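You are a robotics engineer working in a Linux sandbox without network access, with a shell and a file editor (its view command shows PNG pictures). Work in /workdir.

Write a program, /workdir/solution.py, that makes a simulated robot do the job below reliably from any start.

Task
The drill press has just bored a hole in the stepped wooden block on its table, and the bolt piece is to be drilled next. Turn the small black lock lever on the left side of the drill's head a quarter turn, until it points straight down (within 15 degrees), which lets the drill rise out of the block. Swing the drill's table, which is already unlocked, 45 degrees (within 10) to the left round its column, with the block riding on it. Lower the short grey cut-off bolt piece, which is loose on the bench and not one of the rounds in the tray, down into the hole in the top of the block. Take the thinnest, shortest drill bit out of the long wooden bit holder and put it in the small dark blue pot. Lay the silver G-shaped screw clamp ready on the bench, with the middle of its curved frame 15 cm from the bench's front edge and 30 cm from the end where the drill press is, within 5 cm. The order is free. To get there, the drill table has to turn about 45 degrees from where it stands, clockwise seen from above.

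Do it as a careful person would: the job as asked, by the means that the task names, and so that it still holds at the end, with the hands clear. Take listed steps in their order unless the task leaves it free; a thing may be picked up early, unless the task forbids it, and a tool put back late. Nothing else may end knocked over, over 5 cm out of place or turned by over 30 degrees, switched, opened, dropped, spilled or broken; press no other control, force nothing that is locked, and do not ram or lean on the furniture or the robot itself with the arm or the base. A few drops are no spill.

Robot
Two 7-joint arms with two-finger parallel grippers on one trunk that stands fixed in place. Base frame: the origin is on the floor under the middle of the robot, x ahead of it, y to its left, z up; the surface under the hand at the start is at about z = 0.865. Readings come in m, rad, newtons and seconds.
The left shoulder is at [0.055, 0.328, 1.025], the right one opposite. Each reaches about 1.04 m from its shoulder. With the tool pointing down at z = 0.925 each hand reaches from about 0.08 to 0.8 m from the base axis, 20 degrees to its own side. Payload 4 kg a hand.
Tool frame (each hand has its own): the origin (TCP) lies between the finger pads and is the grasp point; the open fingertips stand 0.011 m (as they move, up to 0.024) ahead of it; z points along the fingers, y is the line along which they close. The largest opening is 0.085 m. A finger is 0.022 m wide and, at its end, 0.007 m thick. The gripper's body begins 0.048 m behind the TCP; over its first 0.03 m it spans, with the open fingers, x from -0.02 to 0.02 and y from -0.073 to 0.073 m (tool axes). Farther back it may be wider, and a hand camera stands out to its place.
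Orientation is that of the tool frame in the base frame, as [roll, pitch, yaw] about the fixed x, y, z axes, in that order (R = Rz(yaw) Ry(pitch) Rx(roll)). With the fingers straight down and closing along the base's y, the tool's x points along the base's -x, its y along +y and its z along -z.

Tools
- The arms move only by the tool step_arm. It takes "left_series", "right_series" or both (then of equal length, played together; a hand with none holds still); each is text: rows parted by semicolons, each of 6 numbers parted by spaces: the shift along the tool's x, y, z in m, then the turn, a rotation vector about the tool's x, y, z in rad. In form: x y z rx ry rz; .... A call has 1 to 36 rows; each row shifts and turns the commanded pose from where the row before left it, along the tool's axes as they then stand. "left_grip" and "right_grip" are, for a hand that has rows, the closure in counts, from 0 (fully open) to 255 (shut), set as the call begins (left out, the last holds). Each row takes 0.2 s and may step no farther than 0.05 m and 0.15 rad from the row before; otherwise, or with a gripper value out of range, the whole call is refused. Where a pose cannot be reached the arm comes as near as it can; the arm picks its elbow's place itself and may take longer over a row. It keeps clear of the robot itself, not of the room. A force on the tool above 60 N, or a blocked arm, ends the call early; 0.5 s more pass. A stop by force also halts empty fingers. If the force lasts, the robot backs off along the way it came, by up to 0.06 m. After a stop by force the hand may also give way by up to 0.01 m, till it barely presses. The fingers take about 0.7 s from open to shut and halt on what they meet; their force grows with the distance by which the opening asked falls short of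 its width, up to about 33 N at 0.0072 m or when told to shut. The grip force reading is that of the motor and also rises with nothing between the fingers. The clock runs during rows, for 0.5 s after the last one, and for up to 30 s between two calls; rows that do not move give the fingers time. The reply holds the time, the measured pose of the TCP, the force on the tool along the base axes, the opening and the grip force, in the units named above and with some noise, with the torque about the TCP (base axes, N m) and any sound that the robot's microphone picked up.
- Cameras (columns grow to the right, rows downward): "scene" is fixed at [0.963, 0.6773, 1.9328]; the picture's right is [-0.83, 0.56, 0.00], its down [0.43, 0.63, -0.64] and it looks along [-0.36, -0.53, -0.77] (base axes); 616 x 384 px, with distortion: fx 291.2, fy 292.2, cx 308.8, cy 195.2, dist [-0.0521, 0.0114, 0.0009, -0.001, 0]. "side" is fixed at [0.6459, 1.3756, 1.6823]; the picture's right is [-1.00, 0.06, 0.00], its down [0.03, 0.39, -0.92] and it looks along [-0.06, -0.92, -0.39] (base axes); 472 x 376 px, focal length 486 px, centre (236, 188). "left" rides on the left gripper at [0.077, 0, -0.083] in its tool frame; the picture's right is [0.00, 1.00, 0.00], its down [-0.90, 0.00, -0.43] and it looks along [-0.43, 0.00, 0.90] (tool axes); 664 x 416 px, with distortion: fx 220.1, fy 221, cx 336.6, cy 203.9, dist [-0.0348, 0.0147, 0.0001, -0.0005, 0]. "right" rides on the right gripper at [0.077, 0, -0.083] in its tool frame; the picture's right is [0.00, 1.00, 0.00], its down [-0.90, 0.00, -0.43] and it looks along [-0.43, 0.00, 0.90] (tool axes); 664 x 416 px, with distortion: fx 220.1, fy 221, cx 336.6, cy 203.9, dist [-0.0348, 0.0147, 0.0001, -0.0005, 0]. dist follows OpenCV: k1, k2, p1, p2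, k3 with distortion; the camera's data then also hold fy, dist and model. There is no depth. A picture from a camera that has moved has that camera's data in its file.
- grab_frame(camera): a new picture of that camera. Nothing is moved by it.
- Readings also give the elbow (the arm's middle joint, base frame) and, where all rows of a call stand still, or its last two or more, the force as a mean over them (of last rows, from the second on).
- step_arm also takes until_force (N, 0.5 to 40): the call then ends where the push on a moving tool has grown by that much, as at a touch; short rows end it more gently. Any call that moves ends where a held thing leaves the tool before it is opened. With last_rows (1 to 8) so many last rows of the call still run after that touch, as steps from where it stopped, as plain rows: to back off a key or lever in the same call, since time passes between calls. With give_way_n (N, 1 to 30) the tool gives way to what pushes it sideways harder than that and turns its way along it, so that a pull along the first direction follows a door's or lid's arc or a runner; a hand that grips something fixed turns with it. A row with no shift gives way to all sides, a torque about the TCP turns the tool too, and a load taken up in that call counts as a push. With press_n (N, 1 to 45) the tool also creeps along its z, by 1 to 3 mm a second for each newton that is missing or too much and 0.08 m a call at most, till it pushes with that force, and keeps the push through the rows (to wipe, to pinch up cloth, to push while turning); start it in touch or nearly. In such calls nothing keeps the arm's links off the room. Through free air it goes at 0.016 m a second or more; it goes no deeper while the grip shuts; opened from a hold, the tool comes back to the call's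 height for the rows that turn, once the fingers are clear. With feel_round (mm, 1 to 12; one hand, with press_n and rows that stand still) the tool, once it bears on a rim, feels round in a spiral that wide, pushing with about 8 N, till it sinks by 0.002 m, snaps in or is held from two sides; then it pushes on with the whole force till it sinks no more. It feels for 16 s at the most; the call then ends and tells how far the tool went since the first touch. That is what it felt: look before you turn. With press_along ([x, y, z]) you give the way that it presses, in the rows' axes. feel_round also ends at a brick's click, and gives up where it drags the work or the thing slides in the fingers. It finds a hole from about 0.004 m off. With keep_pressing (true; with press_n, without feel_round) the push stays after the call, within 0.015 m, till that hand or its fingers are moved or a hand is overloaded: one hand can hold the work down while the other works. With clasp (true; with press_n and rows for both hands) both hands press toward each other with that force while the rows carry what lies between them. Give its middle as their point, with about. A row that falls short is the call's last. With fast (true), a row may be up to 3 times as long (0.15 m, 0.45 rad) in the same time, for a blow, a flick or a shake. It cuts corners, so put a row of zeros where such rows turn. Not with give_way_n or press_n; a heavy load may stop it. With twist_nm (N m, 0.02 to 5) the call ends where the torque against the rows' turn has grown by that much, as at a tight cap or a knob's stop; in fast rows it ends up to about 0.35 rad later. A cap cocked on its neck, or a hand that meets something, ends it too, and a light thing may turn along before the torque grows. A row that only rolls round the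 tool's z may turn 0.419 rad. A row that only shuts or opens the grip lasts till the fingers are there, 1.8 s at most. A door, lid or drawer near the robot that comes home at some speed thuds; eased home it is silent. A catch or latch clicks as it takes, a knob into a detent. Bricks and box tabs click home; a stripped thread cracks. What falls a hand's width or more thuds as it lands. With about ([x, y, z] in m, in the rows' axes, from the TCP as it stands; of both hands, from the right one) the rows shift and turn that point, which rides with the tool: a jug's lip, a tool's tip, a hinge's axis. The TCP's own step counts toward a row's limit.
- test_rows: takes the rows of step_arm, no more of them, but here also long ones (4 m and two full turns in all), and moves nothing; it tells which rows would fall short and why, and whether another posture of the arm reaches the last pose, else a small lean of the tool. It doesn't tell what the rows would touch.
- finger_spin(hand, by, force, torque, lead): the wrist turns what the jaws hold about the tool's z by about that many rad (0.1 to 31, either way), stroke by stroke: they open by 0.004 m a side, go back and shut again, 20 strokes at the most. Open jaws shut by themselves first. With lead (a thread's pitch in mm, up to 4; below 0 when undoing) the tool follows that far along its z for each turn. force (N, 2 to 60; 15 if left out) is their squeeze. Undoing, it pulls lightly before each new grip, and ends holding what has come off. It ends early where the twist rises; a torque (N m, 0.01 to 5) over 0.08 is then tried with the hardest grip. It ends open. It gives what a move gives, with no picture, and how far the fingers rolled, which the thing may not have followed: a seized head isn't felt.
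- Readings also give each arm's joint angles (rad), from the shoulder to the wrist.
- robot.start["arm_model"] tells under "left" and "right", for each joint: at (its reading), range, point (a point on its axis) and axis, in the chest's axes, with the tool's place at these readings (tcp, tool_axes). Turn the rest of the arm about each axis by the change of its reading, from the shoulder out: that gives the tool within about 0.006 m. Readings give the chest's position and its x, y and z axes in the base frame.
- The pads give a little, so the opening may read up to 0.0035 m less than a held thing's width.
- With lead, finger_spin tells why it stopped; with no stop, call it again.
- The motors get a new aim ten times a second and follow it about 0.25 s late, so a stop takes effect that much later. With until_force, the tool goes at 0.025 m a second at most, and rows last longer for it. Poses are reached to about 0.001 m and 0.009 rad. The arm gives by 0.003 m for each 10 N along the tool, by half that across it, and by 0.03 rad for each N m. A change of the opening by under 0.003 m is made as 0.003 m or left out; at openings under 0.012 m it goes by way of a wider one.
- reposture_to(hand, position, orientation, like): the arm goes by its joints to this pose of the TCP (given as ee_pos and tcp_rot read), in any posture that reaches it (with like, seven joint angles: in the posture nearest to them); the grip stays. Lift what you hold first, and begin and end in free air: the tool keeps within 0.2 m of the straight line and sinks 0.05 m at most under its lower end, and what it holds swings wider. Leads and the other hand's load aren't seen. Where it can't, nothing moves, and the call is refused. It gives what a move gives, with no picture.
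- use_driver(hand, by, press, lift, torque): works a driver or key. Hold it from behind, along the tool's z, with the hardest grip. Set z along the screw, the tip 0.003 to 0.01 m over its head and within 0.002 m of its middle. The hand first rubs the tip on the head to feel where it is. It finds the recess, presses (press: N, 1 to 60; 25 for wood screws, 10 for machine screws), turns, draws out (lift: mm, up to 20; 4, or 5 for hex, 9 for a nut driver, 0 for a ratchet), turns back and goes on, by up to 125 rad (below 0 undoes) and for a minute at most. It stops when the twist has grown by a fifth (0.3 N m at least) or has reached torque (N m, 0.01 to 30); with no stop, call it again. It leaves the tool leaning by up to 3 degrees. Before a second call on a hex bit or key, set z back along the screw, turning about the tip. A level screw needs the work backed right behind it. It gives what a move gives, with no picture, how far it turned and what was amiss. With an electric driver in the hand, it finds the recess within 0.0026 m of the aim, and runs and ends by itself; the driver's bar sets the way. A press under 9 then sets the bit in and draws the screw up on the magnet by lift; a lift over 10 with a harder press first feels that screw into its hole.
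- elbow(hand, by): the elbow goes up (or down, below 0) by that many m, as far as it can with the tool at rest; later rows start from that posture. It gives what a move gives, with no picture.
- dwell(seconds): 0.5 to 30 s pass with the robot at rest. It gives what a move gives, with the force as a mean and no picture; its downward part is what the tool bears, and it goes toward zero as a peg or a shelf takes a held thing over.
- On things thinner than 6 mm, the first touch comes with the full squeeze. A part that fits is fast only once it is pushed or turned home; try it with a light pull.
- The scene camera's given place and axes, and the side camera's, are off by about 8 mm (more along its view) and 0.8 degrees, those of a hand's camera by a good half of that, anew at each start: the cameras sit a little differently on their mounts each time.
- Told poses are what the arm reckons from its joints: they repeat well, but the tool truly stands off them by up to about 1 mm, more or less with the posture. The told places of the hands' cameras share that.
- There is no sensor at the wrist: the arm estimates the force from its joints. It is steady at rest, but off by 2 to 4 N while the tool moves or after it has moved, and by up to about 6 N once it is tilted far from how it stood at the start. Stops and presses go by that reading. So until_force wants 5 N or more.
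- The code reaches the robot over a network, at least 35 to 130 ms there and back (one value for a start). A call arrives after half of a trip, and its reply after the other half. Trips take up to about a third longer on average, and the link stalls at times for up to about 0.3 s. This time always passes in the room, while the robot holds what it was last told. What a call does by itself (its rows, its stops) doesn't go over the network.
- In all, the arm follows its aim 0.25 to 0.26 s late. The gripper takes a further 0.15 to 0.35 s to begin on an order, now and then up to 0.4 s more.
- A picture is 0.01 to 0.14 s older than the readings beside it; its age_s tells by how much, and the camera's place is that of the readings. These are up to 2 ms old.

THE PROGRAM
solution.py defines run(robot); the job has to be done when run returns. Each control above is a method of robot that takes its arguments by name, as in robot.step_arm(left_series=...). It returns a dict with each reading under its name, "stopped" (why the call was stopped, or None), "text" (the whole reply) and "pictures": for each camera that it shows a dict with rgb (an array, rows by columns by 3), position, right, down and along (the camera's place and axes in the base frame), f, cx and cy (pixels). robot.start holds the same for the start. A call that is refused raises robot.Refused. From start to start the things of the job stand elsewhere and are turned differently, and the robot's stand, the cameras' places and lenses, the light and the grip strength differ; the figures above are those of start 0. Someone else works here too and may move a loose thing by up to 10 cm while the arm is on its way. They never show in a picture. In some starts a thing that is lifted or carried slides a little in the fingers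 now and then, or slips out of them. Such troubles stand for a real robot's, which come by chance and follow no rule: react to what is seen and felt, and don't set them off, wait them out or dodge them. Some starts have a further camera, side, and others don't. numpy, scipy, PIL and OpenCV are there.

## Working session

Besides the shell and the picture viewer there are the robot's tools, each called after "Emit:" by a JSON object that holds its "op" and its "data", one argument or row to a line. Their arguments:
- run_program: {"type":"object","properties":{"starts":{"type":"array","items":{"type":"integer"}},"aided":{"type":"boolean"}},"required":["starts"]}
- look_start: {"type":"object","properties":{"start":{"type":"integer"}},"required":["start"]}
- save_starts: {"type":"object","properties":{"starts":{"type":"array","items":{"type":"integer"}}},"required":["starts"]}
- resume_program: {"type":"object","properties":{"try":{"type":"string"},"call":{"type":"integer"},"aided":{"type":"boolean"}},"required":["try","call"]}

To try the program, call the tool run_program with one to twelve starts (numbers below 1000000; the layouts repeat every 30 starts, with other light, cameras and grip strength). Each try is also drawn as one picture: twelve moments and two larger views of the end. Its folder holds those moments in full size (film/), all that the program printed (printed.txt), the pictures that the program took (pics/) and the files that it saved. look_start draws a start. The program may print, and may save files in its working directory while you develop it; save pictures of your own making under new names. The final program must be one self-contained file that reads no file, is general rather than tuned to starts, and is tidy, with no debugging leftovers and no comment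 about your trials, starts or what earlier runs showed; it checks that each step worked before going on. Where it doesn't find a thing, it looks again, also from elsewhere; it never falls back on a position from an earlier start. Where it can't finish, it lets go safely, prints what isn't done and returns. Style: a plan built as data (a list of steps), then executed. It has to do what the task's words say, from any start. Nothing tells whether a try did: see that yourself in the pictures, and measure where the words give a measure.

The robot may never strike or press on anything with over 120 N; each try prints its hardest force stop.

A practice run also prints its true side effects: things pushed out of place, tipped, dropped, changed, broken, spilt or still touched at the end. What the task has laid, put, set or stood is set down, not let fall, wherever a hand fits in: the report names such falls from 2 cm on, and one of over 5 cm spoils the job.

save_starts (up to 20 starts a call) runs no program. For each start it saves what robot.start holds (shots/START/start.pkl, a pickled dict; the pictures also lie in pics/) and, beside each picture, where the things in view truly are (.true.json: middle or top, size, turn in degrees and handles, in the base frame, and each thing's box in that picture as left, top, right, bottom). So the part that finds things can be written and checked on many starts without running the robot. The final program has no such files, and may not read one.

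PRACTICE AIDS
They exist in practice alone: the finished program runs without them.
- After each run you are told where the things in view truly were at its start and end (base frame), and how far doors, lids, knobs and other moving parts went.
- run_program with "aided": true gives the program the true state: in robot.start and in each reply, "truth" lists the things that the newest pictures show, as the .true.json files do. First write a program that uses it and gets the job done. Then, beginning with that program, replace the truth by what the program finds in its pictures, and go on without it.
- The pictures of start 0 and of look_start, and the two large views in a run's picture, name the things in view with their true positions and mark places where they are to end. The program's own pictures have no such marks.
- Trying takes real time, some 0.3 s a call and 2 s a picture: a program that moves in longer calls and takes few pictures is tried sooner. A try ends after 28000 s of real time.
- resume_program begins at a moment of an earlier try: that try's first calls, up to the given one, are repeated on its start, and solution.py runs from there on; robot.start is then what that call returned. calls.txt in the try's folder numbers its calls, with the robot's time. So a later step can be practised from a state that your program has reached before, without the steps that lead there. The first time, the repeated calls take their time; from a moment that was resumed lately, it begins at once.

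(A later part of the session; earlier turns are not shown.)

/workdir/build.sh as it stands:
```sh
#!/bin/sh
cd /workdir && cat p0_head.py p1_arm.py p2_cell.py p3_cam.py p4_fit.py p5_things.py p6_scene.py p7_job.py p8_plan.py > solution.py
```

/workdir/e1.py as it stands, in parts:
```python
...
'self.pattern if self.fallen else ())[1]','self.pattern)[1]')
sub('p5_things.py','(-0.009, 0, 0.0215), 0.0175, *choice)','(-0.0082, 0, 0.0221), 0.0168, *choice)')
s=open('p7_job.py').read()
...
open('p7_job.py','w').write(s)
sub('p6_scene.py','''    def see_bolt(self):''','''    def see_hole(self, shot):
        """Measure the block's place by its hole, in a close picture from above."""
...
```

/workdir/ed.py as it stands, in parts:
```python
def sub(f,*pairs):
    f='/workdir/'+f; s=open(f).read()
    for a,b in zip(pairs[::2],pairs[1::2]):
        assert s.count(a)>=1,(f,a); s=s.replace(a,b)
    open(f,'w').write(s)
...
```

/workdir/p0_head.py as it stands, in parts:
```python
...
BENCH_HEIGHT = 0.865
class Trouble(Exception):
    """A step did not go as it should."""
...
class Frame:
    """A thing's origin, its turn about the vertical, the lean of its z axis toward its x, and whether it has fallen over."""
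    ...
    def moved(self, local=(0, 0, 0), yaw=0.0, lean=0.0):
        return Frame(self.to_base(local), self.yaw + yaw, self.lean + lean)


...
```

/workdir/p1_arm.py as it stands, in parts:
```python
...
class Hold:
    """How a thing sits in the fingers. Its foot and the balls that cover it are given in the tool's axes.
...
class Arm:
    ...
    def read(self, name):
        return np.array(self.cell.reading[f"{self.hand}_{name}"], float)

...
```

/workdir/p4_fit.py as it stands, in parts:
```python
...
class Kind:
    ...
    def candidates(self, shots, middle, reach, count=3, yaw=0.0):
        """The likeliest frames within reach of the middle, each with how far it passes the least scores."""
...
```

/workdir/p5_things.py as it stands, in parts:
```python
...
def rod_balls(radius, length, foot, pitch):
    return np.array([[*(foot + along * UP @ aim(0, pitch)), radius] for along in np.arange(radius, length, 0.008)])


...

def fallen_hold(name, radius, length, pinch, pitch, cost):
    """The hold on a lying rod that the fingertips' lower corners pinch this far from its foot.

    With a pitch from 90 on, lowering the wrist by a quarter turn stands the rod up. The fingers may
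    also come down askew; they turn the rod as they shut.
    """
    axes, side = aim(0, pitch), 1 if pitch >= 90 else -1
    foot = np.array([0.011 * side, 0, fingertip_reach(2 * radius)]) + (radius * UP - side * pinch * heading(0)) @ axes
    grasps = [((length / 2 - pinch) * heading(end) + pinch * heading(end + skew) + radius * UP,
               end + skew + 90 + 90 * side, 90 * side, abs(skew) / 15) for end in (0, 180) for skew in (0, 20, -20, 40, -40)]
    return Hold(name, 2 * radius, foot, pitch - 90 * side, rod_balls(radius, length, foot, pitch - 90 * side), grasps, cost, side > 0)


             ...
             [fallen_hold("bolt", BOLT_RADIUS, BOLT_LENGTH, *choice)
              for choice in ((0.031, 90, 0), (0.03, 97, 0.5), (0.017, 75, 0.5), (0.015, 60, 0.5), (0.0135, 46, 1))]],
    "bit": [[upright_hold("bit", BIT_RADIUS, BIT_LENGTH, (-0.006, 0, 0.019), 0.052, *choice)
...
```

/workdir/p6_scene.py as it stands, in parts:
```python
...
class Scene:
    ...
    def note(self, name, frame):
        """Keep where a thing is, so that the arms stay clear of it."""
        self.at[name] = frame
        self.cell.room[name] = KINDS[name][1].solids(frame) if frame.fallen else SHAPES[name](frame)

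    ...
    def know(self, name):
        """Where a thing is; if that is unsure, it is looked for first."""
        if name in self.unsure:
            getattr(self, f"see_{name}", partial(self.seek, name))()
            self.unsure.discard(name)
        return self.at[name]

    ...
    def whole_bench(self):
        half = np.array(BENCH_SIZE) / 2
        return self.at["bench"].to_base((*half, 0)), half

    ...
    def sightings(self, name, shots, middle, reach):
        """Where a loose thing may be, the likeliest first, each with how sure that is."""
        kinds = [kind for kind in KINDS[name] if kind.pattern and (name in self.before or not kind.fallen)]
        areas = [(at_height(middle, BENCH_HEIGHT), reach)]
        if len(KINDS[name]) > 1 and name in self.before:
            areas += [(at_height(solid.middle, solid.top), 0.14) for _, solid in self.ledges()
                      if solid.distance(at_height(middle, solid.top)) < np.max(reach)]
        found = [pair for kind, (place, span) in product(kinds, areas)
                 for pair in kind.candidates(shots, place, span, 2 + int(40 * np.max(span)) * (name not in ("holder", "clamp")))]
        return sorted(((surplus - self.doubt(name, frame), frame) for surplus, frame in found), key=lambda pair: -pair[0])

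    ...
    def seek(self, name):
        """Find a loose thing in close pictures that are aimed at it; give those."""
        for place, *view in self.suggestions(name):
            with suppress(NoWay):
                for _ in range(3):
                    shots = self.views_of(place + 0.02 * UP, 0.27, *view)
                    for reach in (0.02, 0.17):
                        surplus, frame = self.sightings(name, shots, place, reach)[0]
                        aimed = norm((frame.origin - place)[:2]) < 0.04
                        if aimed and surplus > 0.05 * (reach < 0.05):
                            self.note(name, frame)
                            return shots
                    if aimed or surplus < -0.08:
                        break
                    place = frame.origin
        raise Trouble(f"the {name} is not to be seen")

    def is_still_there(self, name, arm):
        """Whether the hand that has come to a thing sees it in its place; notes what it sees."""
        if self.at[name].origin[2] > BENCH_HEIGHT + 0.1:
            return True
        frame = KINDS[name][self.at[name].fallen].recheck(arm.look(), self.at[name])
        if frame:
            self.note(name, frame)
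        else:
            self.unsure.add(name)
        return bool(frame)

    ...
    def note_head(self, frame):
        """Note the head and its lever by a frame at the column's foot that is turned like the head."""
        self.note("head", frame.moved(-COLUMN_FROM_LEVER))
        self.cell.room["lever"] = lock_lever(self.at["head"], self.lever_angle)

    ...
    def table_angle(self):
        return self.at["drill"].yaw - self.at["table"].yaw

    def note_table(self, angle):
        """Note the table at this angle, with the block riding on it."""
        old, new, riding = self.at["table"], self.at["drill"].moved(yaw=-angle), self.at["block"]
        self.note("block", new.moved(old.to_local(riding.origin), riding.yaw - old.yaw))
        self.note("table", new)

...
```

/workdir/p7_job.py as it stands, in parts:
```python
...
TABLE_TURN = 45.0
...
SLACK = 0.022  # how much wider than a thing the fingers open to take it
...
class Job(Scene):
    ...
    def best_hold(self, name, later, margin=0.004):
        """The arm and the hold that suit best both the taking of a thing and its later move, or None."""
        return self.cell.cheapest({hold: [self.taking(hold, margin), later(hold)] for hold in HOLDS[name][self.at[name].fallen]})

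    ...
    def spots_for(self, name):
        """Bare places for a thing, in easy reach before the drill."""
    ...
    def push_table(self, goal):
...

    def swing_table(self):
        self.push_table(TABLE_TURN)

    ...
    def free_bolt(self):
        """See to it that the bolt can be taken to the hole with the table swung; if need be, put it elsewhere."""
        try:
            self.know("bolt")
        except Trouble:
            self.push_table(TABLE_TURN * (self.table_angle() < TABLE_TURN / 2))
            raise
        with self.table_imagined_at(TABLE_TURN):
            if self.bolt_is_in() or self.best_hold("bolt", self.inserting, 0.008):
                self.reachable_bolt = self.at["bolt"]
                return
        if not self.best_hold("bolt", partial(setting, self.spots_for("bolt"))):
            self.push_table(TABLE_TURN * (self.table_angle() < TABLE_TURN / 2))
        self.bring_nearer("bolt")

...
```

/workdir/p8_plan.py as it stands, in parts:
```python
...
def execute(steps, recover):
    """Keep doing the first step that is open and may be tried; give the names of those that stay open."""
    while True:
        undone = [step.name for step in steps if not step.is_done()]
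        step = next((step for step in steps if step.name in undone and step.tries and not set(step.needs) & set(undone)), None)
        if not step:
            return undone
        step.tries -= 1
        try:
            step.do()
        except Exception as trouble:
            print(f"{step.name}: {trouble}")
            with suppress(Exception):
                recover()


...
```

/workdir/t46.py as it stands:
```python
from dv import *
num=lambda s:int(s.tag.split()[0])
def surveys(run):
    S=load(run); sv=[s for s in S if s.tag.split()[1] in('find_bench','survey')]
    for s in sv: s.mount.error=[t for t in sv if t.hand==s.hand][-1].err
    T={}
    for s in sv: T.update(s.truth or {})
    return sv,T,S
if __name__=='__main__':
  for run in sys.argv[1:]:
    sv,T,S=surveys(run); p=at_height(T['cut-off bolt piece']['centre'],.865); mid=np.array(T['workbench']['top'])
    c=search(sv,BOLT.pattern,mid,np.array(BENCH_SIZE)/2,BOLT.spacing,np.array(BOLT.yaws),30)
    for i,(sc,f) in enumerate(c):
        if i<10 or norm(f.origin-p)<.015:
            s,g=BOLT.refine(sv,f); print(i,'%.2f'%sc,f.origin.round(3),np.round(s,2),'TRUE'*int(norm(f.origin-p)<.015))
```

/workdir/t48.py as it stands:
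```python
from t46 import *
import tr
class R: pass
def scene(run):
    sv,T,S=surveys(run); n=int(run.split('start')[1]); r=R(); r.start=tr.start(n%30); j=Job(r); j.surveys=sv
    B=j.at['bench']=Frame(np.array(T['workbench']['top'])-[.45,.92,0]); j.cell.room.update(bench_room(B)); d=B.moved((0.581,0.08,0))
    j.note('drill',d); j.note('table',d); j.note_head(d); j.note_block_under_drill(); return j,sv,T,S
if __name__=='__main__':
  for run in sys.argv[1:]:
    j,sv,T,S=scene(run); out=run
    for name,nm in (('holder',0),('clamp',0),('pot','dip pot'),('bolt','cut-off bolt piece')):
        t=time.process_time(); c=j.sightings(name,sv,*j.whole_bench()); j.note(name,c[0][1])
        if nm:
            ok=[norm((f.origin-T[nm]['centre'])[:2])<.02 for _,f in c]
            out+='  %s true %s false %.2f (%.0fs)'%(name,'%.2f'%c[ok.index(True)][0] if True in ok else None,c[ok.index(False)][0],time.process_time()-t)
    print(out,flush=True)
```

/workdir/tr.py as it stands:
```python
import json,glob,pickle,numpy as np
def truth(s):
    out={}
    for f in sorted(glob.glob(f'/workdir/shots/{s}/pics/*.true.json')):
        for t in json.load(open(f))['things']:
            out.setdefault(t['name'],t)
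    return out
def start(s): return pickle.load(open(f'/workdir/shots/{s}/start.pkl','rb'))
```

```bash
cd /workdir && cat p1_arm.py
```

```text
# ---------------------------------------------------------------- arms

FULL_OPENING = 0.085
CAMERA_PLACE = np.array([0.077, 0.0, -0.083])
CAMERA_TILT = 25.5
HAND_BALLS = np.array([  # x, y, z in tool axes, radius
    [0, 0, -0.080, 0.034], [0, 0, -0.112, 0.041], [0, 0, -0.150, 0.044], [0, 0, -0.195, 0.048],
    [0, 0, -0.250, 0.060], [0.086, 0.006, -0.098, 0.022], [0.086, -0.006, -0.098, 0.022],
    [0.062, 0.026, -0.152, 0.028], [0.062, -0.026, -0.152, 0.028],
    [-0.036, 0.010, -0.097, 0.021], [-0.036, -0.010, -0.097, 0.021],
    [-0.036, 0.010, -0.117, 0.021], [-0.036, -0.010, -0.117, 0.021]])
FINGER_BALLS, LINK_BALLS = 6, 10
DETOURS = ((0, 0, 0), (0.08, 0.02, 0), (0.18, 0.05, 0), (0, 0.12, 0), (0.08, 0.24, 0), (0, 0, 0.1))  # up, home, back


def fingertip_reach(opening):
    """How far the fingertips stand ahead of the TCP."""
    return 0.024 - 0.013 * (opening / FULL_OPENING) ** 2


def hand_balls(opening):
    """Balls that cover the hand, those of the fingers first."""
    half, tip = opening / 2, fingertip_reach(opening)
    finger = np.array([[0, half + 0.003, tip - 0.010, 0.011], [0, half + 0.005, tip - 0.028, 0.012],
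                       [0, half + 0.016, tip - 0.050, 0.019], [0, 0.044 + 0.25 * half, -0.064, 0.022]])
    both = np.stack([finger, finger * [1, -1, 1, 1]], 1).reshape(-1, 4)
    return np.vstack([both, HAND_BALLS])


class Chain:
    """Kinematics of one arm, for many postures at a time."""

    def __init__(self, start, hand):
        model = start["arm_model"][hand]
        origin, axes = np.array(start["chest position"]), np.array(start["chest axes"])
        self.at = np.array(model["at"])
        self.low, self.high = np.array(model["range"]).T
        self.points = origin + np.array(model["point"] + [model["tcp"]]) @ axes
        self.axes = unit(np.array(model["axis"]) @ axes)
        self.tool = Rotation.from_matrix((np.array(model["tool_axes"]) @ axes).T).as_matrix()
        self.cross = np.array([np.cross(axis, -np.eye(3)) for axis in self.axes])
        lengths = norm(np.diff(self.points, axis=0))
        self.arm_length, self.hand_length = lengths[1:5].sum(), lengths[5:].sum()

    def slack(self, place, axes):
        """How much farther the wrist could be from the shoulder than it is in this pose."""
        return self.arm_length - norm(place - self.hand_length * axes[..., 2] - self.points[1])

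    def forward(self, q):
        """Points on the joints' axes and the TCP, the joints' axes, and the tool's axes."""
        change = np.atleast_2d(q) - self.at
        rotation = np.tile(np.eye(3), (len(change), 1, 1))
        points, axes = [np.tile(self.points[0], (len(change), 1))], []
        for i, cross in enumerate(self.cross):
            angle = change[:, i, None, None]
            axes.append(rotation @ self.axes[i])
            rotation = rotation @ (np.eye(3) + np.sin(angle) * cross + (1 - np.cos(angle)) * (cross @ cross))
            points.append(points[-1] + rotation @ (self.points[i + 1] - self.points[i]))
        return np.stack(points, 1), np.stack(axes, 1), rotation @ self.tool

    def solve(self, place, axes, q, rounds):
        """Least-norm inverse kinematics from the postures q; also gives what is left to go."""
        for done in range(rounds + 1):
            points, joint_axes, tool = self.forward(q)
            swing = Rotation.from_matrix(axes @ np.swapaxes(tool, 1, 2)).as_rotvec()
            error = np.hstack([place - points[:, 7], 0.3 * swing])
            if done == rounds:
                return q, norm(error)
            rates = np.concatenate([np.cross(joint_axes, points[:, 7:] - points[:, :7]), 0.3 * joint_axes], 2)
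            damping = (2e-5 + 0.1 * norm(error) ** 2)[:, None, None] * np.eye(6)
            step = rates @ np.linalg.solve(np.swapaxes(rates, 1, 2) @ rates + damping, error[..., None])
            q = np.clip(q + step[..., 0], self.low + 0.04, self.high - 0.04)

    def follow(self, q, place, axes, steps):
        """Postures along straight tool paths from q to these poses, and whether they get there."""
        points, _, tool = self.forward(q)
        swing = turn_between(tool, axes)
        path, reached = [], np.ones(len(q), bool)
        for part in np.linspace(0, 1, steps + 1)[1:]:
            q, left = self.solve(points[:, 7] + part * (place - points[:, 7]), tool @ turn(part * swing), q, 4)
            reached &= (left < 0.001) & (np.delete(np.minimum(q - self.low, self.high - q), 3, 1).min(1) > 0.06)
            path.append(q)
        return np.stack(path, 1), reached

    def balls(self, q, opening):
        """Centres and radii of balls that cover the hand and the moving links."""
        points, axes, tool = self.forward(q)
        hand = hand_balls(opening)
        shoulder, elbow, wrist = points[:, 1], points[:, 3], points[:, 5]
        links = [(wrist + side * 0.025 * axes[:, 5], 0.058) for side in (-1, 1)]
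        links += [(wrist + part * (elbow - wrist), 0.065) for part in (0.25, 0.5, 0.75)]
        links += [(elbow + side * 0.025 * axes[:, 3], 0.07) for side in (-1, 1)]
        links += [(elbow + part * (shoulder - elbow), 0.07) for part in (0.2, 0.4, 0.6)]
        centres = points[:, 7:] + hand[:, :3] @ np.swapaxes(tool, 1, 2)
        return (np.concatenate([centres, np.stack([c for c, _ in links], 1)], 1),
                np.r_[hand[:, 3], [r for _, r in links]])


@dataclass
class Way:
    """One way to do a move: a first pose, further poses joined by straight lines, and a cost."""
    poses: list
    cost: float = 0.0
    note: object = None


@dataclass(eq=False)
class Hold:
    """How a thing sits in the fingers. Its foot and the balls that cover it are given in the tool's axes.

    The thing stands as it should when the hand has this pitch. Each of the grasps that give this
    hold is the foot's place and the hand's azimuth in the thing's own frame, the hand's tilt, and a cost.
    """
    name: str
    width: float
    foot: np.ndarray
    pitch: float
    balls: np.ndarray
    grasps: list
    cost: float = 0.0
    foot_is_free: bool = True

    def pose(self, point, azimuth, tilt=0.0):
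        """The tool's pose that has the thing's foot at this point."""
        axes = aim(azimuth, self.pitch + tilt)
        return point - axes @ self.foot, axes


@dataclass
class Limits:
    """The fingers' opening along a way, what they and their load may touch, what they hold, the least gap,
    the poses that the arm should be able to go on to, and whether the other arm is out of the way by then."""
    opening: float = None
    touch: tuple = ()
    hold: Hold = None
    margin: float = 0.004
    onward: tuple = ()
    alone: bool = False


class Arm:
    """One arm: plans postures that keep clear of the room's solids, and carries them out."""

    def __init__(self, cell, hand):
        self.cell, self.hand = cell, hand
        self.chain = Chain(cell.robot.start, hand)
        self.side = 1.0 if hand == "left" else -1.0
        self.shoulder = self.chain.points[1]
        self.hold = None
        self.random = np.random.default_rng(0)
        self.mount = Mount()

    def read(self, name):
        return np.array(self.cell.reading[f"{self.hand}_{name}"], float)

    q = property(lambda self: self.read("joint angles"))
    place = property(lambda self: self.read("ee_pos"))
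    axes = property(lambda self: Rotation.from_euler("xyz", self.read("tcp_rot")).as_matrix())
    opening = property(lambda self: float(self.read("grip_width")))
    other = property(lambda self: self.cell.arms[HANDS[self.hand == "left"]])
    foot = property(lambda self: self.place + self.axes @ self.hold.foot)
    has_slipped = property(lambda self: self.hold is not None and self.opening < self.hold.width / 2)

    def clearance(self, q, limits=Limits()):
        """Least gap between the arm in these postures and the room or the other arm."""
        shape, q = q.shape[:-1], q.reshape(-1, 7)
        hold = limits.hold or self.hold
        load = hold.balls if hold else np.zeros((0, 4))
        centres, radii = self.chain.balls(q, self.opening if limits.opening is None else limits.opening)
        points, _, tool = self.chain.forward(q)
        centres = np.concatenate([points[:, 7:] + load[:, :3] @ np.swapaxes(tool, 1, 2), centres], 1)
        radii = np.r_[load[:, 3], radii]
        parts = {name: slice(len(load) + FINGER_BALLS, None) for name in limits.touch}
        parts.update({"tools": slice(-LINK_BALLS, None), self.hand: slice(2 - LINK_BALLS)})
        gap = np.full(len(q), 0.1)
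        for name, solids in self.cell.room.items():
            part = parts.get(name, slice(None))
            for solid in solids:
                gap = np.minimum(gap, (solid.distance(centres[:, part]) - radii[part]).min(1))
        for centre, radius in () if limits.alone else self.other.body():
            gap = np.minimum(gap, (norm(centres - centre) - radii).min(1) - radius - 0.02)
        return gap.reshape(shape)

    def body(self):
        centres, radii = self.chain.balls(self.q, self.opening)
        return list(zip(centres[0], radii))

    def strain(self, path):
        """Cost of paths for nearing the joints' ends, a straight wrist or a twisted arm."""
        room = np.minimum(path - self.chain.low, self.chain.high - path)
        room[..., 3] = np.minimum(3 * (path[..., 3] - self.chain.low[3]), 2 * (self.chain.high[3] - path[..., 3]))
        cost = 4 * np.maximum(0.4 - room, 0).sum(-1) + np.maximum(0.25 - np.abs(path[..., 5]), 0)
        cost += 0.08 * (path[..., [0, 2, 4, 6]] ** 2).sum(-1)
        return cost.max(1) + 0.3 * np.abs(np.diff(path, axis=1, prepend=path[:, :1])).max((1, 2))

    def seeds(self, places):
        """Random elbow-up postures that face these places."""
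        q = np.array([0, 0.5, 0, 1.6, 0, 0.4, 0]) + self.random.normal(size=(len(places), 7)) * [
            0.4, 0.3, 0.7, 0.2, 0.9, 0.8, 1.0]
        q[:, 0] += np.radians(bearing(places - self.shoulder)) * self.chain.axes[0, 2]
        return np.clip(q, self.chain.low + 0.1, self.chain.high - 0.1)

    def trace(self, q, courses):
        """Postures along straight lines from each of q through its own list of poses, and whether they get there."""
        path, good = np.broadcast_to(q, (len(courses), 7))[:, None], np.ones(len(courses), bool)
        for poses in zip(*courses):
            places, axes = map(np.array, zip(*poses))
            points, _, tool = self.chain.forward(path[:, -1])
            swings = norm(turn_between(tool, axes))
            length = max(norm(places - points[:, 7]).max() / 0.025, swings.max() / 0.12)
            leg, reached = self.chain.follow(path[:, -1], places, axes, int(min(length, 22)) + 1)
            path, good = np.concatenate([path, leg], 1), good & reached & (swings < 2.7)
        return path, good

    def price(self, q, ways, limits):
        """What it costs to go each way from its own first posture; infinite where it can't be done."""
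        path, good = self.trace(q, [way.poses[1:] for way in ways])
        gap = np.full(len(ways), -1.0)
        if good.any():
            gap[good] = self.clearance(path[good], limits).min(1)
        cost = self.strain(path) + 60 * np.maximum(0.025 - gap, 0) + [way.cost for way in ways]
        good = gap > limits.margin
        if limits.onward and good.any():
            ahead, gets_there = self.trace(path[good, -1], [limits.onward] * good.sum())
            cost[good] += np.where(gets_there, 0.3 * self.strain(ahead), 4)
        return np.where(good, cost, np.inf)

    def rate(self, ways, limits):
        """For each way that this arm can go, in whatever posture, its cost, itself and its first posture."""
        tries = int(np.clip(400 // len(ways), 6, 40))
        places, axes = (np.repeat(part, tries, 0) for part in zip(*(way.poses[0] for way in ways)))
        q = self.seeds(places)
        q[::tries] = self.q
        q, left = self.chain.solve(places, axes, q, 25)
        which, q = np.flatnonzero(left < 0.001) // tries, q[left < 0.001]
        if not len(q):
            return []
        cost = self.price(q, [ways[k] for k in which], limits) + 0.25 * np.abs(q - self.q).max(1)
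        best = {}
        for i in np.argsort(cost)[:np.isfinite(cost).sum()]:
            best.setdefault(which[i], (float(cost[i]), ways[which[i]], q[i]))
        return list(best.values())

    def rank(self, ways, limits):
        """The few best ways, rated."""
        ways = [way for way in ways if all(self.chain.slack(*pose) > 0 for pose in way.poses)]
        ways, best = sorted(ways, key=lambda way: way.cost), []
        for first in range(0, len(ways), 50):
            if best and best[0][0] < ways[first].cost + 0.6:
                break
            best = sorted(best + self.rate(ways[first:first + 50], limits), key=lambda rated: rated[0])[:6]
        return best

    def detours(self, pose):
        """The pose itself, then poses above it, nearer to the shoulder and back along the fingers."""
        place, axes = pose
        home = unit(at_height(self.shoulder - place, 0))
        return [(place + up * UP + back * home - out * axes[:, 2], axes) for up, back, out in DETOURS]

    def keeps_clear(self, path, margin):
        """Whether paths keep this gap, or near their ends as much of it as they can; also gives their gaps."""
        gap = self.clearance(path)
        tcp = self.chain.forward(path.reshape(-1, 7))[0][:, 7].reshape(len(path), -1, 3)
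        ramps = [gap[:, [end]] + 0.2 * norm(tcp - tcp[:, [end]]) - 0.003 for end in (0, -1)]
        return (gap >= np.minimum(margin, np.minimum(*ramps))).all(1), gap

    def trip(self, ways, limits, detours):
        """The cheapest clear course of straight lines from here into one of the ways: its cost, poses and way."""
        trips = [([leave, enter, way.poses[0]], way) for way in ways for leave, enter in
                 product(self.detours((self.place, self.axes))[:detours], self.detours(way.poses[0])[:detours])]
        lead, good = self.trace(self.q, [course for course, _ in trips])
        trips, lead = [trip for trip, reached in zip(trips, good) if reached], lead[good]
        if not trips:
            return np.inf, None, None
        clear, gap = self.keeps_clear(lead, 0.012)
        length = [norm(np.diff([self.place] + [place for place, _ in course], axis=0)).sum() for course, _ in trips]
        cost = self.price(lead[:, -1], [way for _, way in trips], limits) + 0.3 * self.strain(lead)
        cost += np.array(length) + 40 * np.maximum(np.minimum(gap[:, [0, -1]].min(1), 0.04) - gap.min(1), 0)
        cost[~clear] = np.inf
        return cost.min(), *trips[cost.argmin()]

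    def swing_is_clear(self, first, second):
        """Whether the joints can run straight from one posture to another."""
        parts = np.linspace(0, 1, int(np.abs(second - first).max() / 0.05) + 3)[:, None]
        path = first + parts * (second - first)
        tcp = self.chain.forward(path)[0][:, 7]
        return (norm(tcp - tcp[0] - parts * (tcp[-1] - tcp[0])).max() < 0.16
                and tcp[:, 2].min() > min(tcp[0, 2], tcp[-1, 2]) - 0.035 and self.keeps_clear(path[None], 0.07)[0][0])

    def route(self, goal):
        """Postures that lead from here to the goal by clear swings of the joints, or none."""
        here = self.q
        if self.swing_is_clear(here, goal):
            return [goal]
        parts = self.random.uniform(size=(1200, 1))
        spread = self.random.normal(size=(1200, 7)) * self.random.uniform(0.1, 0.7, (1200, 1))
        stops = np.clip(here + parts * (goal - here) + spread, self.chain.low + 0.2, self.chain.high - 0.2)
        nodes = np.vstack([here, goal, stops[self.clearance(stops) > 0.085][:100]])
        lengths = norm(nodes[:, None] - nodes) + 0.8
        checked = set()
        for _ in range(400):
            before = dijkstra(lengths, indices=1, return_predecessors=True)[1]
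            if before[0] < 0:
                break
            chain = [0]
            while chain[-1] != 1:
                chain.append(before[chain[-1]])
            for a, b in zip(chain, chain[1:]):
                if (a, b) not in checked and not self.swing_is_clear(nodes[a], nodes[b]):
                    lengths[a, b] = lengths[b, a] = 0
                    break
                checked.add((a, b))
            else:
                return list(nodes[chain[1:]])
        return []

    def swing(self, posture):
        """Go to a posture by the joints; False if the robot refuses."""
        points, _, tool = self.chain.forward(posture)
        try:
            reply = self.cell.call("reposture_to", hand=self.hand, position=points[0, 7].tolist(), like=posture.tolist(),
                                   orientation=Rotation.from_matrix(tool[0]).as_euler("xyz").tolist())
        except self.cell.robot.Refused:
            return False
        if reply["stopped"]:
            raise Trouble(f"the {self.hand} arm was stopped: {reply['stopped']}")
        return True

    def reposture(self, ways, limits):
        """Draw back into free air, and there swing the joints to a posture that suits one of the ways."""
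        exits = self.detours((self.place, self.axes))
        path, good = self.trace(self.q, [[pose] for pose in exits])
        clear, gap = self.keeps_clear(path, 0.012)
        self.glide(exits[np.where(good & clear, gap[:, -1], -1).argmax()], contact=True)
        entries = [Way([pose, *way.poses], way.cost) for way in ways for pose in self.detours(way.poses[0])[1:]]
        postures = [(cost - 30 * self.clearance(q[None])[0], q) for cost, _, q in self.rank(entries, limits)]
        for _, posture in sorted(postures, key=lambda pair: pair[0])[:3]:
            stops = self.route(posture)
            if stops and all(self.swing(stop) for stop in stops):
                return

    def reach(self, ways, limits):
        """Go to the first pose of the best of these ways that can be got to, and give that way."""
        for leeway in (6.0 if self.hold else 2.5, 6.0, 30.0, 30.0):
            ranked = self.rank(ways, limits)
            if not ranked:
                continue
            best = [way for _, way, _ in ranked]
            for detours, extra in ((1, 1.2), (len(DETOURS), leeway)):
                cost, course, way = self.trip(best, limits, detours)
                if cost < ranked[0][0] + extra:
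                    with suppress(NoWay):
                        for pose in course:
                            if pose is course[-1] or norm(pose[0] - self.place) > 0.004:
                                self.glide(pose)
                        return way
                    break
            else:
                self.reposture(best, limits)
        raise NoWay(f"the {self.hand} arm finds no clear way")

    def step(self, rows, opening=None, **options):
        options[f"{self.hand}_series"] = ";".join(" ".join(f"{v:.5f}" for v in row) for row in rows)
        if opening is not None:
            options[f"{self.hand}_grip"] = int(round(255 * np.clip(1 - opening / FULL_OPENING, 0, 1)))
        return self.cell.call("step_arm", **options)

    def glide(self, *poses, pace=0.035, contact=False, **options):
        """Move the tool in straight lines through the poses, by at most pace in a row; True if nothing stopped it.

        Unless contact is expected, falling short of the last pose is trouble.
        """
        place, axes, rows = self.place, self.axes, []
        for goal, goal_axes in poses:
            swing = turn_between(axes, goal_axes)
            count = int(max(norm(goal - place) / pace, norm(swing) / min(0.13, 5 * pace))) + 1
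            rows += [np.r_[(goal - place) @ axes @ turn(swing * k / count), swing] / count for k in range(count)]
            place, axes = goal, goal_axes
        for first in range(0, len(rows), 36):
            stopped = self.step(rows[first:first + 36], **options)["stopped"]
            if stopped:
                break
        if self.hold and "left the tool" in (stopped or ""):
            return self.glide(poses[-1], pace=pace, contact=contact, **options)
        if not contact and (norm(self.place - place) > 0.012 or norm(turn_between(self.axes, axes)) > 0.08):
            raise Trouble(f"the {self.hand} arm was stopped: {stopped}") if stopped else NoWay("a pose is out of reach")
        return not stopped

    def shift(self, by, **options):
        return self.glide((self.place + by, self.axes), contact=True, **options)

    def feel(self, pose, force, pace=0.004):
        """Move slowly to a pose, or till something is touched; gives how far the tool still is from it."""
        self.glide(pose, pace=pace, contact=True, until_force=force)
        return norm(self.place - pose[0])

    def grip(self, opening):
        """Set the fingers' opening, and give the opening that they come to."""
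        if abs(self.opening - opening) > 0.002 or not opening:
            self.step([np.zeros(6)], opening)
        return self.opening

    def look(self):
        """A new picture from this hand's camera."""
        self.cell.call("dwell", seconds=0.5)
        picture = self.cell.call("grab_frame", camera=self.hand)["pictures"][self.hand]
        shot = Shot(picture, self.mount, (self.place, self.axes), self.opening, self.other.body())
        self.mount.add(shot)
        return shot

    def observe(self, ways):
        self.reach(ways, VIEWING)
        if not self.hold:
            self.grip(FULL_OPENING)
        return self.look()


VIEWING = Limits(FULL_OPENING, margin=0.02)


def vantages(target, distance, azimuth, pitch, leeway=1.0):
    """Ways to get a hand's camera to see the target from about this distance, along about this direction."""
    ways = []
    for scale, aside, steeper in product((1, 0.85, 1.2, 1.45), (0, -15, 15, -35, 35, -60, 60), (0, -12, 12, 25)):
        sight = azimuth + leeway * aside, pitch + leeway * steeper
        axes = aim(sight[0], sight[1] - CAMERA_TILT + 6)
        camera = target - scale * distance * aim(*sight)[:, 2]
        ways.append(Way([(camera - axes @ CAMERA_PLACE, axes)], 4 * abs(scale - 1) + abs(aside) / 30 + abs(steeper) / 14))
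    return ways
```

```bash
cd /workdir && cat > t50.py <<'E'
from t48 import *
from multiprocessing import Pool
j,sv,T,S=scene('047_start7')
for name in ('holder','clamp','pot'): j.note(name,j.sightings(name,sv,*j.whole_bench())[0][1])
j.lever_angle=90; j.note_head(j.at['drill']); j.note_table(45)
def test(a):
    x,y,yaw=a
    f=j.at['table'].moved((x,y,0.122),yaw); f=replace(f,fallen=True); j.note('bolt',f)
    spots=[Frame(np.array([0.5,-0.16,BENCH_HEIGHT]),f.yaw,fallen=True)]
    r=[j.best_hold('bolt',j.inserting,0.008),j.best_hold('bolt',j.inserting),j.best_hold('bolt',partial(setting,spots))]
    return ''.join('-' if h is None else 'Y' for h in r)
if __name__=='__main__':
    pts=[(x,y) for x in (-0.205,-0.19,-0.175,-0.085,-0.06) for y in (-0.06,0,0.055)]
    with Pool(4) as p: R=p.map(test,[(x,y,yaw) for x,y in pts for yaw in (0,45,90,135)])
    for k,(x,y) in enumerate(pts): print(x,y,R[4*k:4*k+4])
E
nproc; time timeout 550 python3 t50.py
```

```text
2
-0.205 -0.06 ['YYY', 'YYY', '--Y', 'YYY']
-0.205 0 ['YYY', 'YYY', 'YYY', 'YYY']
-0.205 0.055 ['YYY', 'YYY', 'YYY', 'YYY']
-0.19 -0.06 ['-YY', '--Y', '--Y', '--Y']
-0.19 0 ['YYY', 'YYY', '--Y', 'YYY']
-0.19 0.055 ['YYY', 'YYY', 'YYY', 'YYY']
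-0.175 -0.06 ['--Y', '--Y', '---', '--Y']
-0.175 0 ['YYY', '--Y', '---', 'YYY']
-0.175 0.055 ['YYY', '-YY', '---', '--Y']
-0.085 -0.06 ['---', '---', '---', '---']
-0.085 0 ['---', '---', '---', '---']
-0.085 0.055 ['---', '---', '---', '---']
-0.06 -0.06 ['---', '---', '---', '---']
-0.06 0 ['---', '---', '---', '---']
-0.06 0.055 ['--Y', '--Y', '---', '--Y']
real	1m31.188s
user	2m45.918s
sys	0m1.547s
```

```bash
cd /workdir && sed -n 1,75p p0_head.py && grep -n "SLACK" p?_*.py
```

```text
"""Bench job at a drill press, done with two arms and their hand cameras.

Lengths are in metres and angles in degrees, except joint angles and rotation vectors.
"""
from contextlib import contextmanager, suppress
from dataclasses import dataclass, replace
from functools import cached_property, lru_cache, partial
from itertools import product

import cv2
import numpy as np
from scipy import ndimage
from scipy.optimize import least_squares
from scipy.sparse.csgraph import dijkstra
from scipy.spatial.transform import Rotation

UP = np.array([0.0, 0.0, 1.0])
HANDS = ("left", "right")
BENCH_HEIGHT = 0.865


class Trouble(Exception):
    """A step did not go as it should."""


class NoWay(Trouble):
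    """No clear way leads to where a hand is wanted."""


# ---------------------------------------------------------------- geometry

def norm(v):
    return np.linalg.norm(v, axis=-1)


def unit(v):
    v = np.asarray(v, float)
    return v / norm(v)[..., None]


def heading(angle):
    """Level unit vector at this angle from the base's x axis."""
    a = np.radians(angle)
    return np.stack([np.cos(a), np.sin(a), np.zeros_like(a)], -1)


def bearing(v):
    return np.degrees(np.arctan2(v[..., 1], v[..., 0]))


def wrap(angle):
    return (angle + 180.0) % 360.0 - 180.0


def turn(vector):
    return Rotation.from_rotvec(vector).as_matrix()


def turn_between(first, second):
    """Rotation vector, in the axes of the first frame, that leads to the second."""
    return Rotation.from_matrix(np.swapaxes(first, -1, -2) @ second).as_rotvec()


def about_up(angle):
    return turn(np.radians(angle) * UP)


def at_height(point, z):
    return np.array([point[0], point[1], z])


def aim(azimuth, pitch, roll=0.0):
    """Tool axes with the fingers along azimuth, pitch below level, the camera on top."""
    p = np.radians(pitch)
    z = heading(azimuth) * np.cos(p) - UP * np.sin(p)
p7_job.py:10:SLACK = 0.022  # how much wider than a thing the fingers open to take it
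p7_job.py:46:        return ways, Limits(hold.width + SLACK, (hold.name, "bench", "clutter", *under), margin=margin, onward=onward)
p7_job.py:59:        self.cell.use(arm).grip(hold.width + SLACK)
p7_job.py:70:            arm.grip(hold.width + SLACK)
p7_job.py:143:        return ways, Limits(LEVER_WIDTH + SLACK, ("lever",))
p7_job.py:150:        arm.grip(LEVER_WIDTH + SLACK)
p7_job.py:163:        arm.grip(LEVER_WIDTH + SLACK)
```

```bash
cd /workdir && mkdir -p old/c10 && cp p?_*.py old/c10/ && python3 - <<'E'
from ed import *
sub('p0_head.py','''    """No clear way leads to where a hand is wanted."""
''','''    """No clear way leads to where a hand is wanted."""


class Lost(Trouble):
    """A search of the whole bench did not find a thing."""
''')
sub('p1_arm.py','''    foot_is_free: bool = True

''','''    foot_is_free: bool = True
    slack: float = 0.022  # how much wider than the thing the fingers open to take it

    opening = property(lambda self: self.width + self.slack)

''')
sub('p5_things.py','def fallen_hold(name, radius, length, pinch, pitch, cost):','def fallen_hold(name, radius, length, pinch, pitch, cost, slack=Hold.slack):',
'''    return Hold(name, 2 * radius, foot, pitch - 90 * side, rod_balls(radius, length, foot, pitch - 90 * side), grasps, cost, side > 0)
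''','''    upright = pitch - 90 * side
    return Hold(name, 2 * radius, foot, upright, rod_balls(radius, length, foot, upright), grasps, cost, side > 0, slack)
''',
'''for choice in ((0.031, 90, 0), (0.03, 97, 0.5), (0.017, 75, 0.5), (0.015, 60, 0.5), (0.0135, 46, 1))]],''',
'''for choice in ((0.031, 90, 0), (0.03, 97, 0.5), (0.017, 75, 0.5), (0.015, 60, 0.5), (0.0135, 46, 1),
                             (0.017, 75, 4, 0.008), (0.015, 60, 4, 0.008))]],''')
sub('p7_job.py','SLACK = 0.022  # how much wider than a thing the fingers open to take it\nLEVER_WIDTH = 0.0145','LEVER_WIDTH, LEVER_OPENING = 0.0145, 0.0365')
s=open('p7_job.py').read().replace('hold.width + SLACK','hold.opening').replace('LEVER_WIDTH + SLACK','LEVER_OPENING'); open('p7_job.py','w').write(s)
sub('p7_job.py','''        try:
            self.know("bolt")
        except Trouble:
            self.push_table(TABLE_TURN * (self.table_angle() < TABLE_TURN / 2))
            raise
''','''        try:
            self.know("bolt")
        except Lost:
            self.push_table_aside()
            raise
''','''        if not self.best_hold("bolt", partial(setting, self.spots_for("bolt"))):
            self.push_table(TABLE_TURN * (self.table_angle() < TABLE_TURN / 2))
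''','''        if not self.is_on_table("bolt") and not self.best_hold("bolt", partial(setting, self.spots_for("bolt"))):
            self.push_table_aside()
''','''    def swing_table(self):
''','''    def push_table_aside(self):
        """Uncover what is under the table: swing it, or if it is swung, swing it back."""
        self.push_table(TABLE_TURN if self.table_angle() < TABLE_TURN / 2 else 0.0)

    def swing_table(self):
''')
sub('p6_scene.py','''raise Trouble(f"the {name} is not to be seen")''','''raise Lost(f"the {name} is not to be seen")''',
'''        if self.at[name].origin[2] > BENCH_HEIGHT + 0.1:
            return True
''','''        if self.is_on_table(name):
            return True
''','''    def is_still_there(self, name, arm):''','''    def is_on_table(self, name):
        return self.at[name].origin[2] > BENCH_HEIGHT + 0.1

    def is_still_there(self, name, arm):''',
'''        found = [pair for kind, (place, span) in product(kinds, areas)
                 for pair in kind.candidates(shots, place, span, 2 + int(40 * np.max(span)) * (name not in ("holder", "clamp")))]
''','''        per_metre = 0 if name in ("holder", "clamp") else 40  # small things have many lookalikes
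        found = [pair for kind, (place, span) in product(kinds, areas)
                 for pair in kind.candidates(shots, place, span, 2 + int(per_metre * np.max(span)))]
''')
sub('p8_plan.py','''        step = next((step for step in steps if step.name in undone and step.tries and not set(step.needs) & set(undone)), None)
        if not step:
            return undone
        step.tries -= 1
''','''        ready = [step for step in steps if step.name in undone and step.tries > 0 and not set(step.needs) & set(undone)]
        if not ready:
            return undone
        step = ready[0]
        step.tries -= 1
''','''            print(f"{step.name}: {trouble}")
''','''            print(f"{step.name}: {trouble}")
            if isinstance(trouble, Lost):
                step.tries -= SEARCH_COST
''','''@dataclass(eq=False)
class Step:''','''SEARCH_COST = 3  # the further tries that a step loses by a long search in vain


@dataclass(eq=False)
class Step:''')
E
grep -n "SLACK" p?_*.py dev.py; time timeout 550 python3 t50.py; awk 'length>130{print FILENAME": "FNR": "length}' p?_*.py
```

```text
-0.205 -0.06 ['YYY', 'YYY', '--Y', 'YYY']
-0.205 0 ['YYY', 'YYY', 'YYY', 'YYY']
-0.205 0.055 ['YYY', 'YYY', 'YYY', 'YYY']
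-0.19 -0.06 ['--Y', '--Y', '--Y', '--Y']
-0.19 0 ['YYY', 'YYY', '--Y', 'YYY']
-0.19 0.055 ['YYY', 'YYY', 'YYY', 'YYY']
-0.175 -0.06 ['--Y', '--Y', '---', '--Y']
-0.175 0 ['YYY', '--Y', '---', 'YYY']
-0.175 0.055 ['YYY', '-YY', '---', '--Y']
-0.085 -0.06 ['---', '---', '---', '---']
-0.085 0 ['---', '---', '---', '---']
-0.085 0.055 ['---', '---', '---', '---']
-0.06 -0.06 ['---', '---', '---', '---']
-0.06 0 ['---', '---', '---', '---']
-0.06 0.055 ['--Y', '--Y', '---', '--Y']
p2_cell.py: 50: 142
p6_scene.py: 99: 132
p7_job.py: 26: 131
real	1m41.737s
user	3m7.997s
sys	0m1.396s
```

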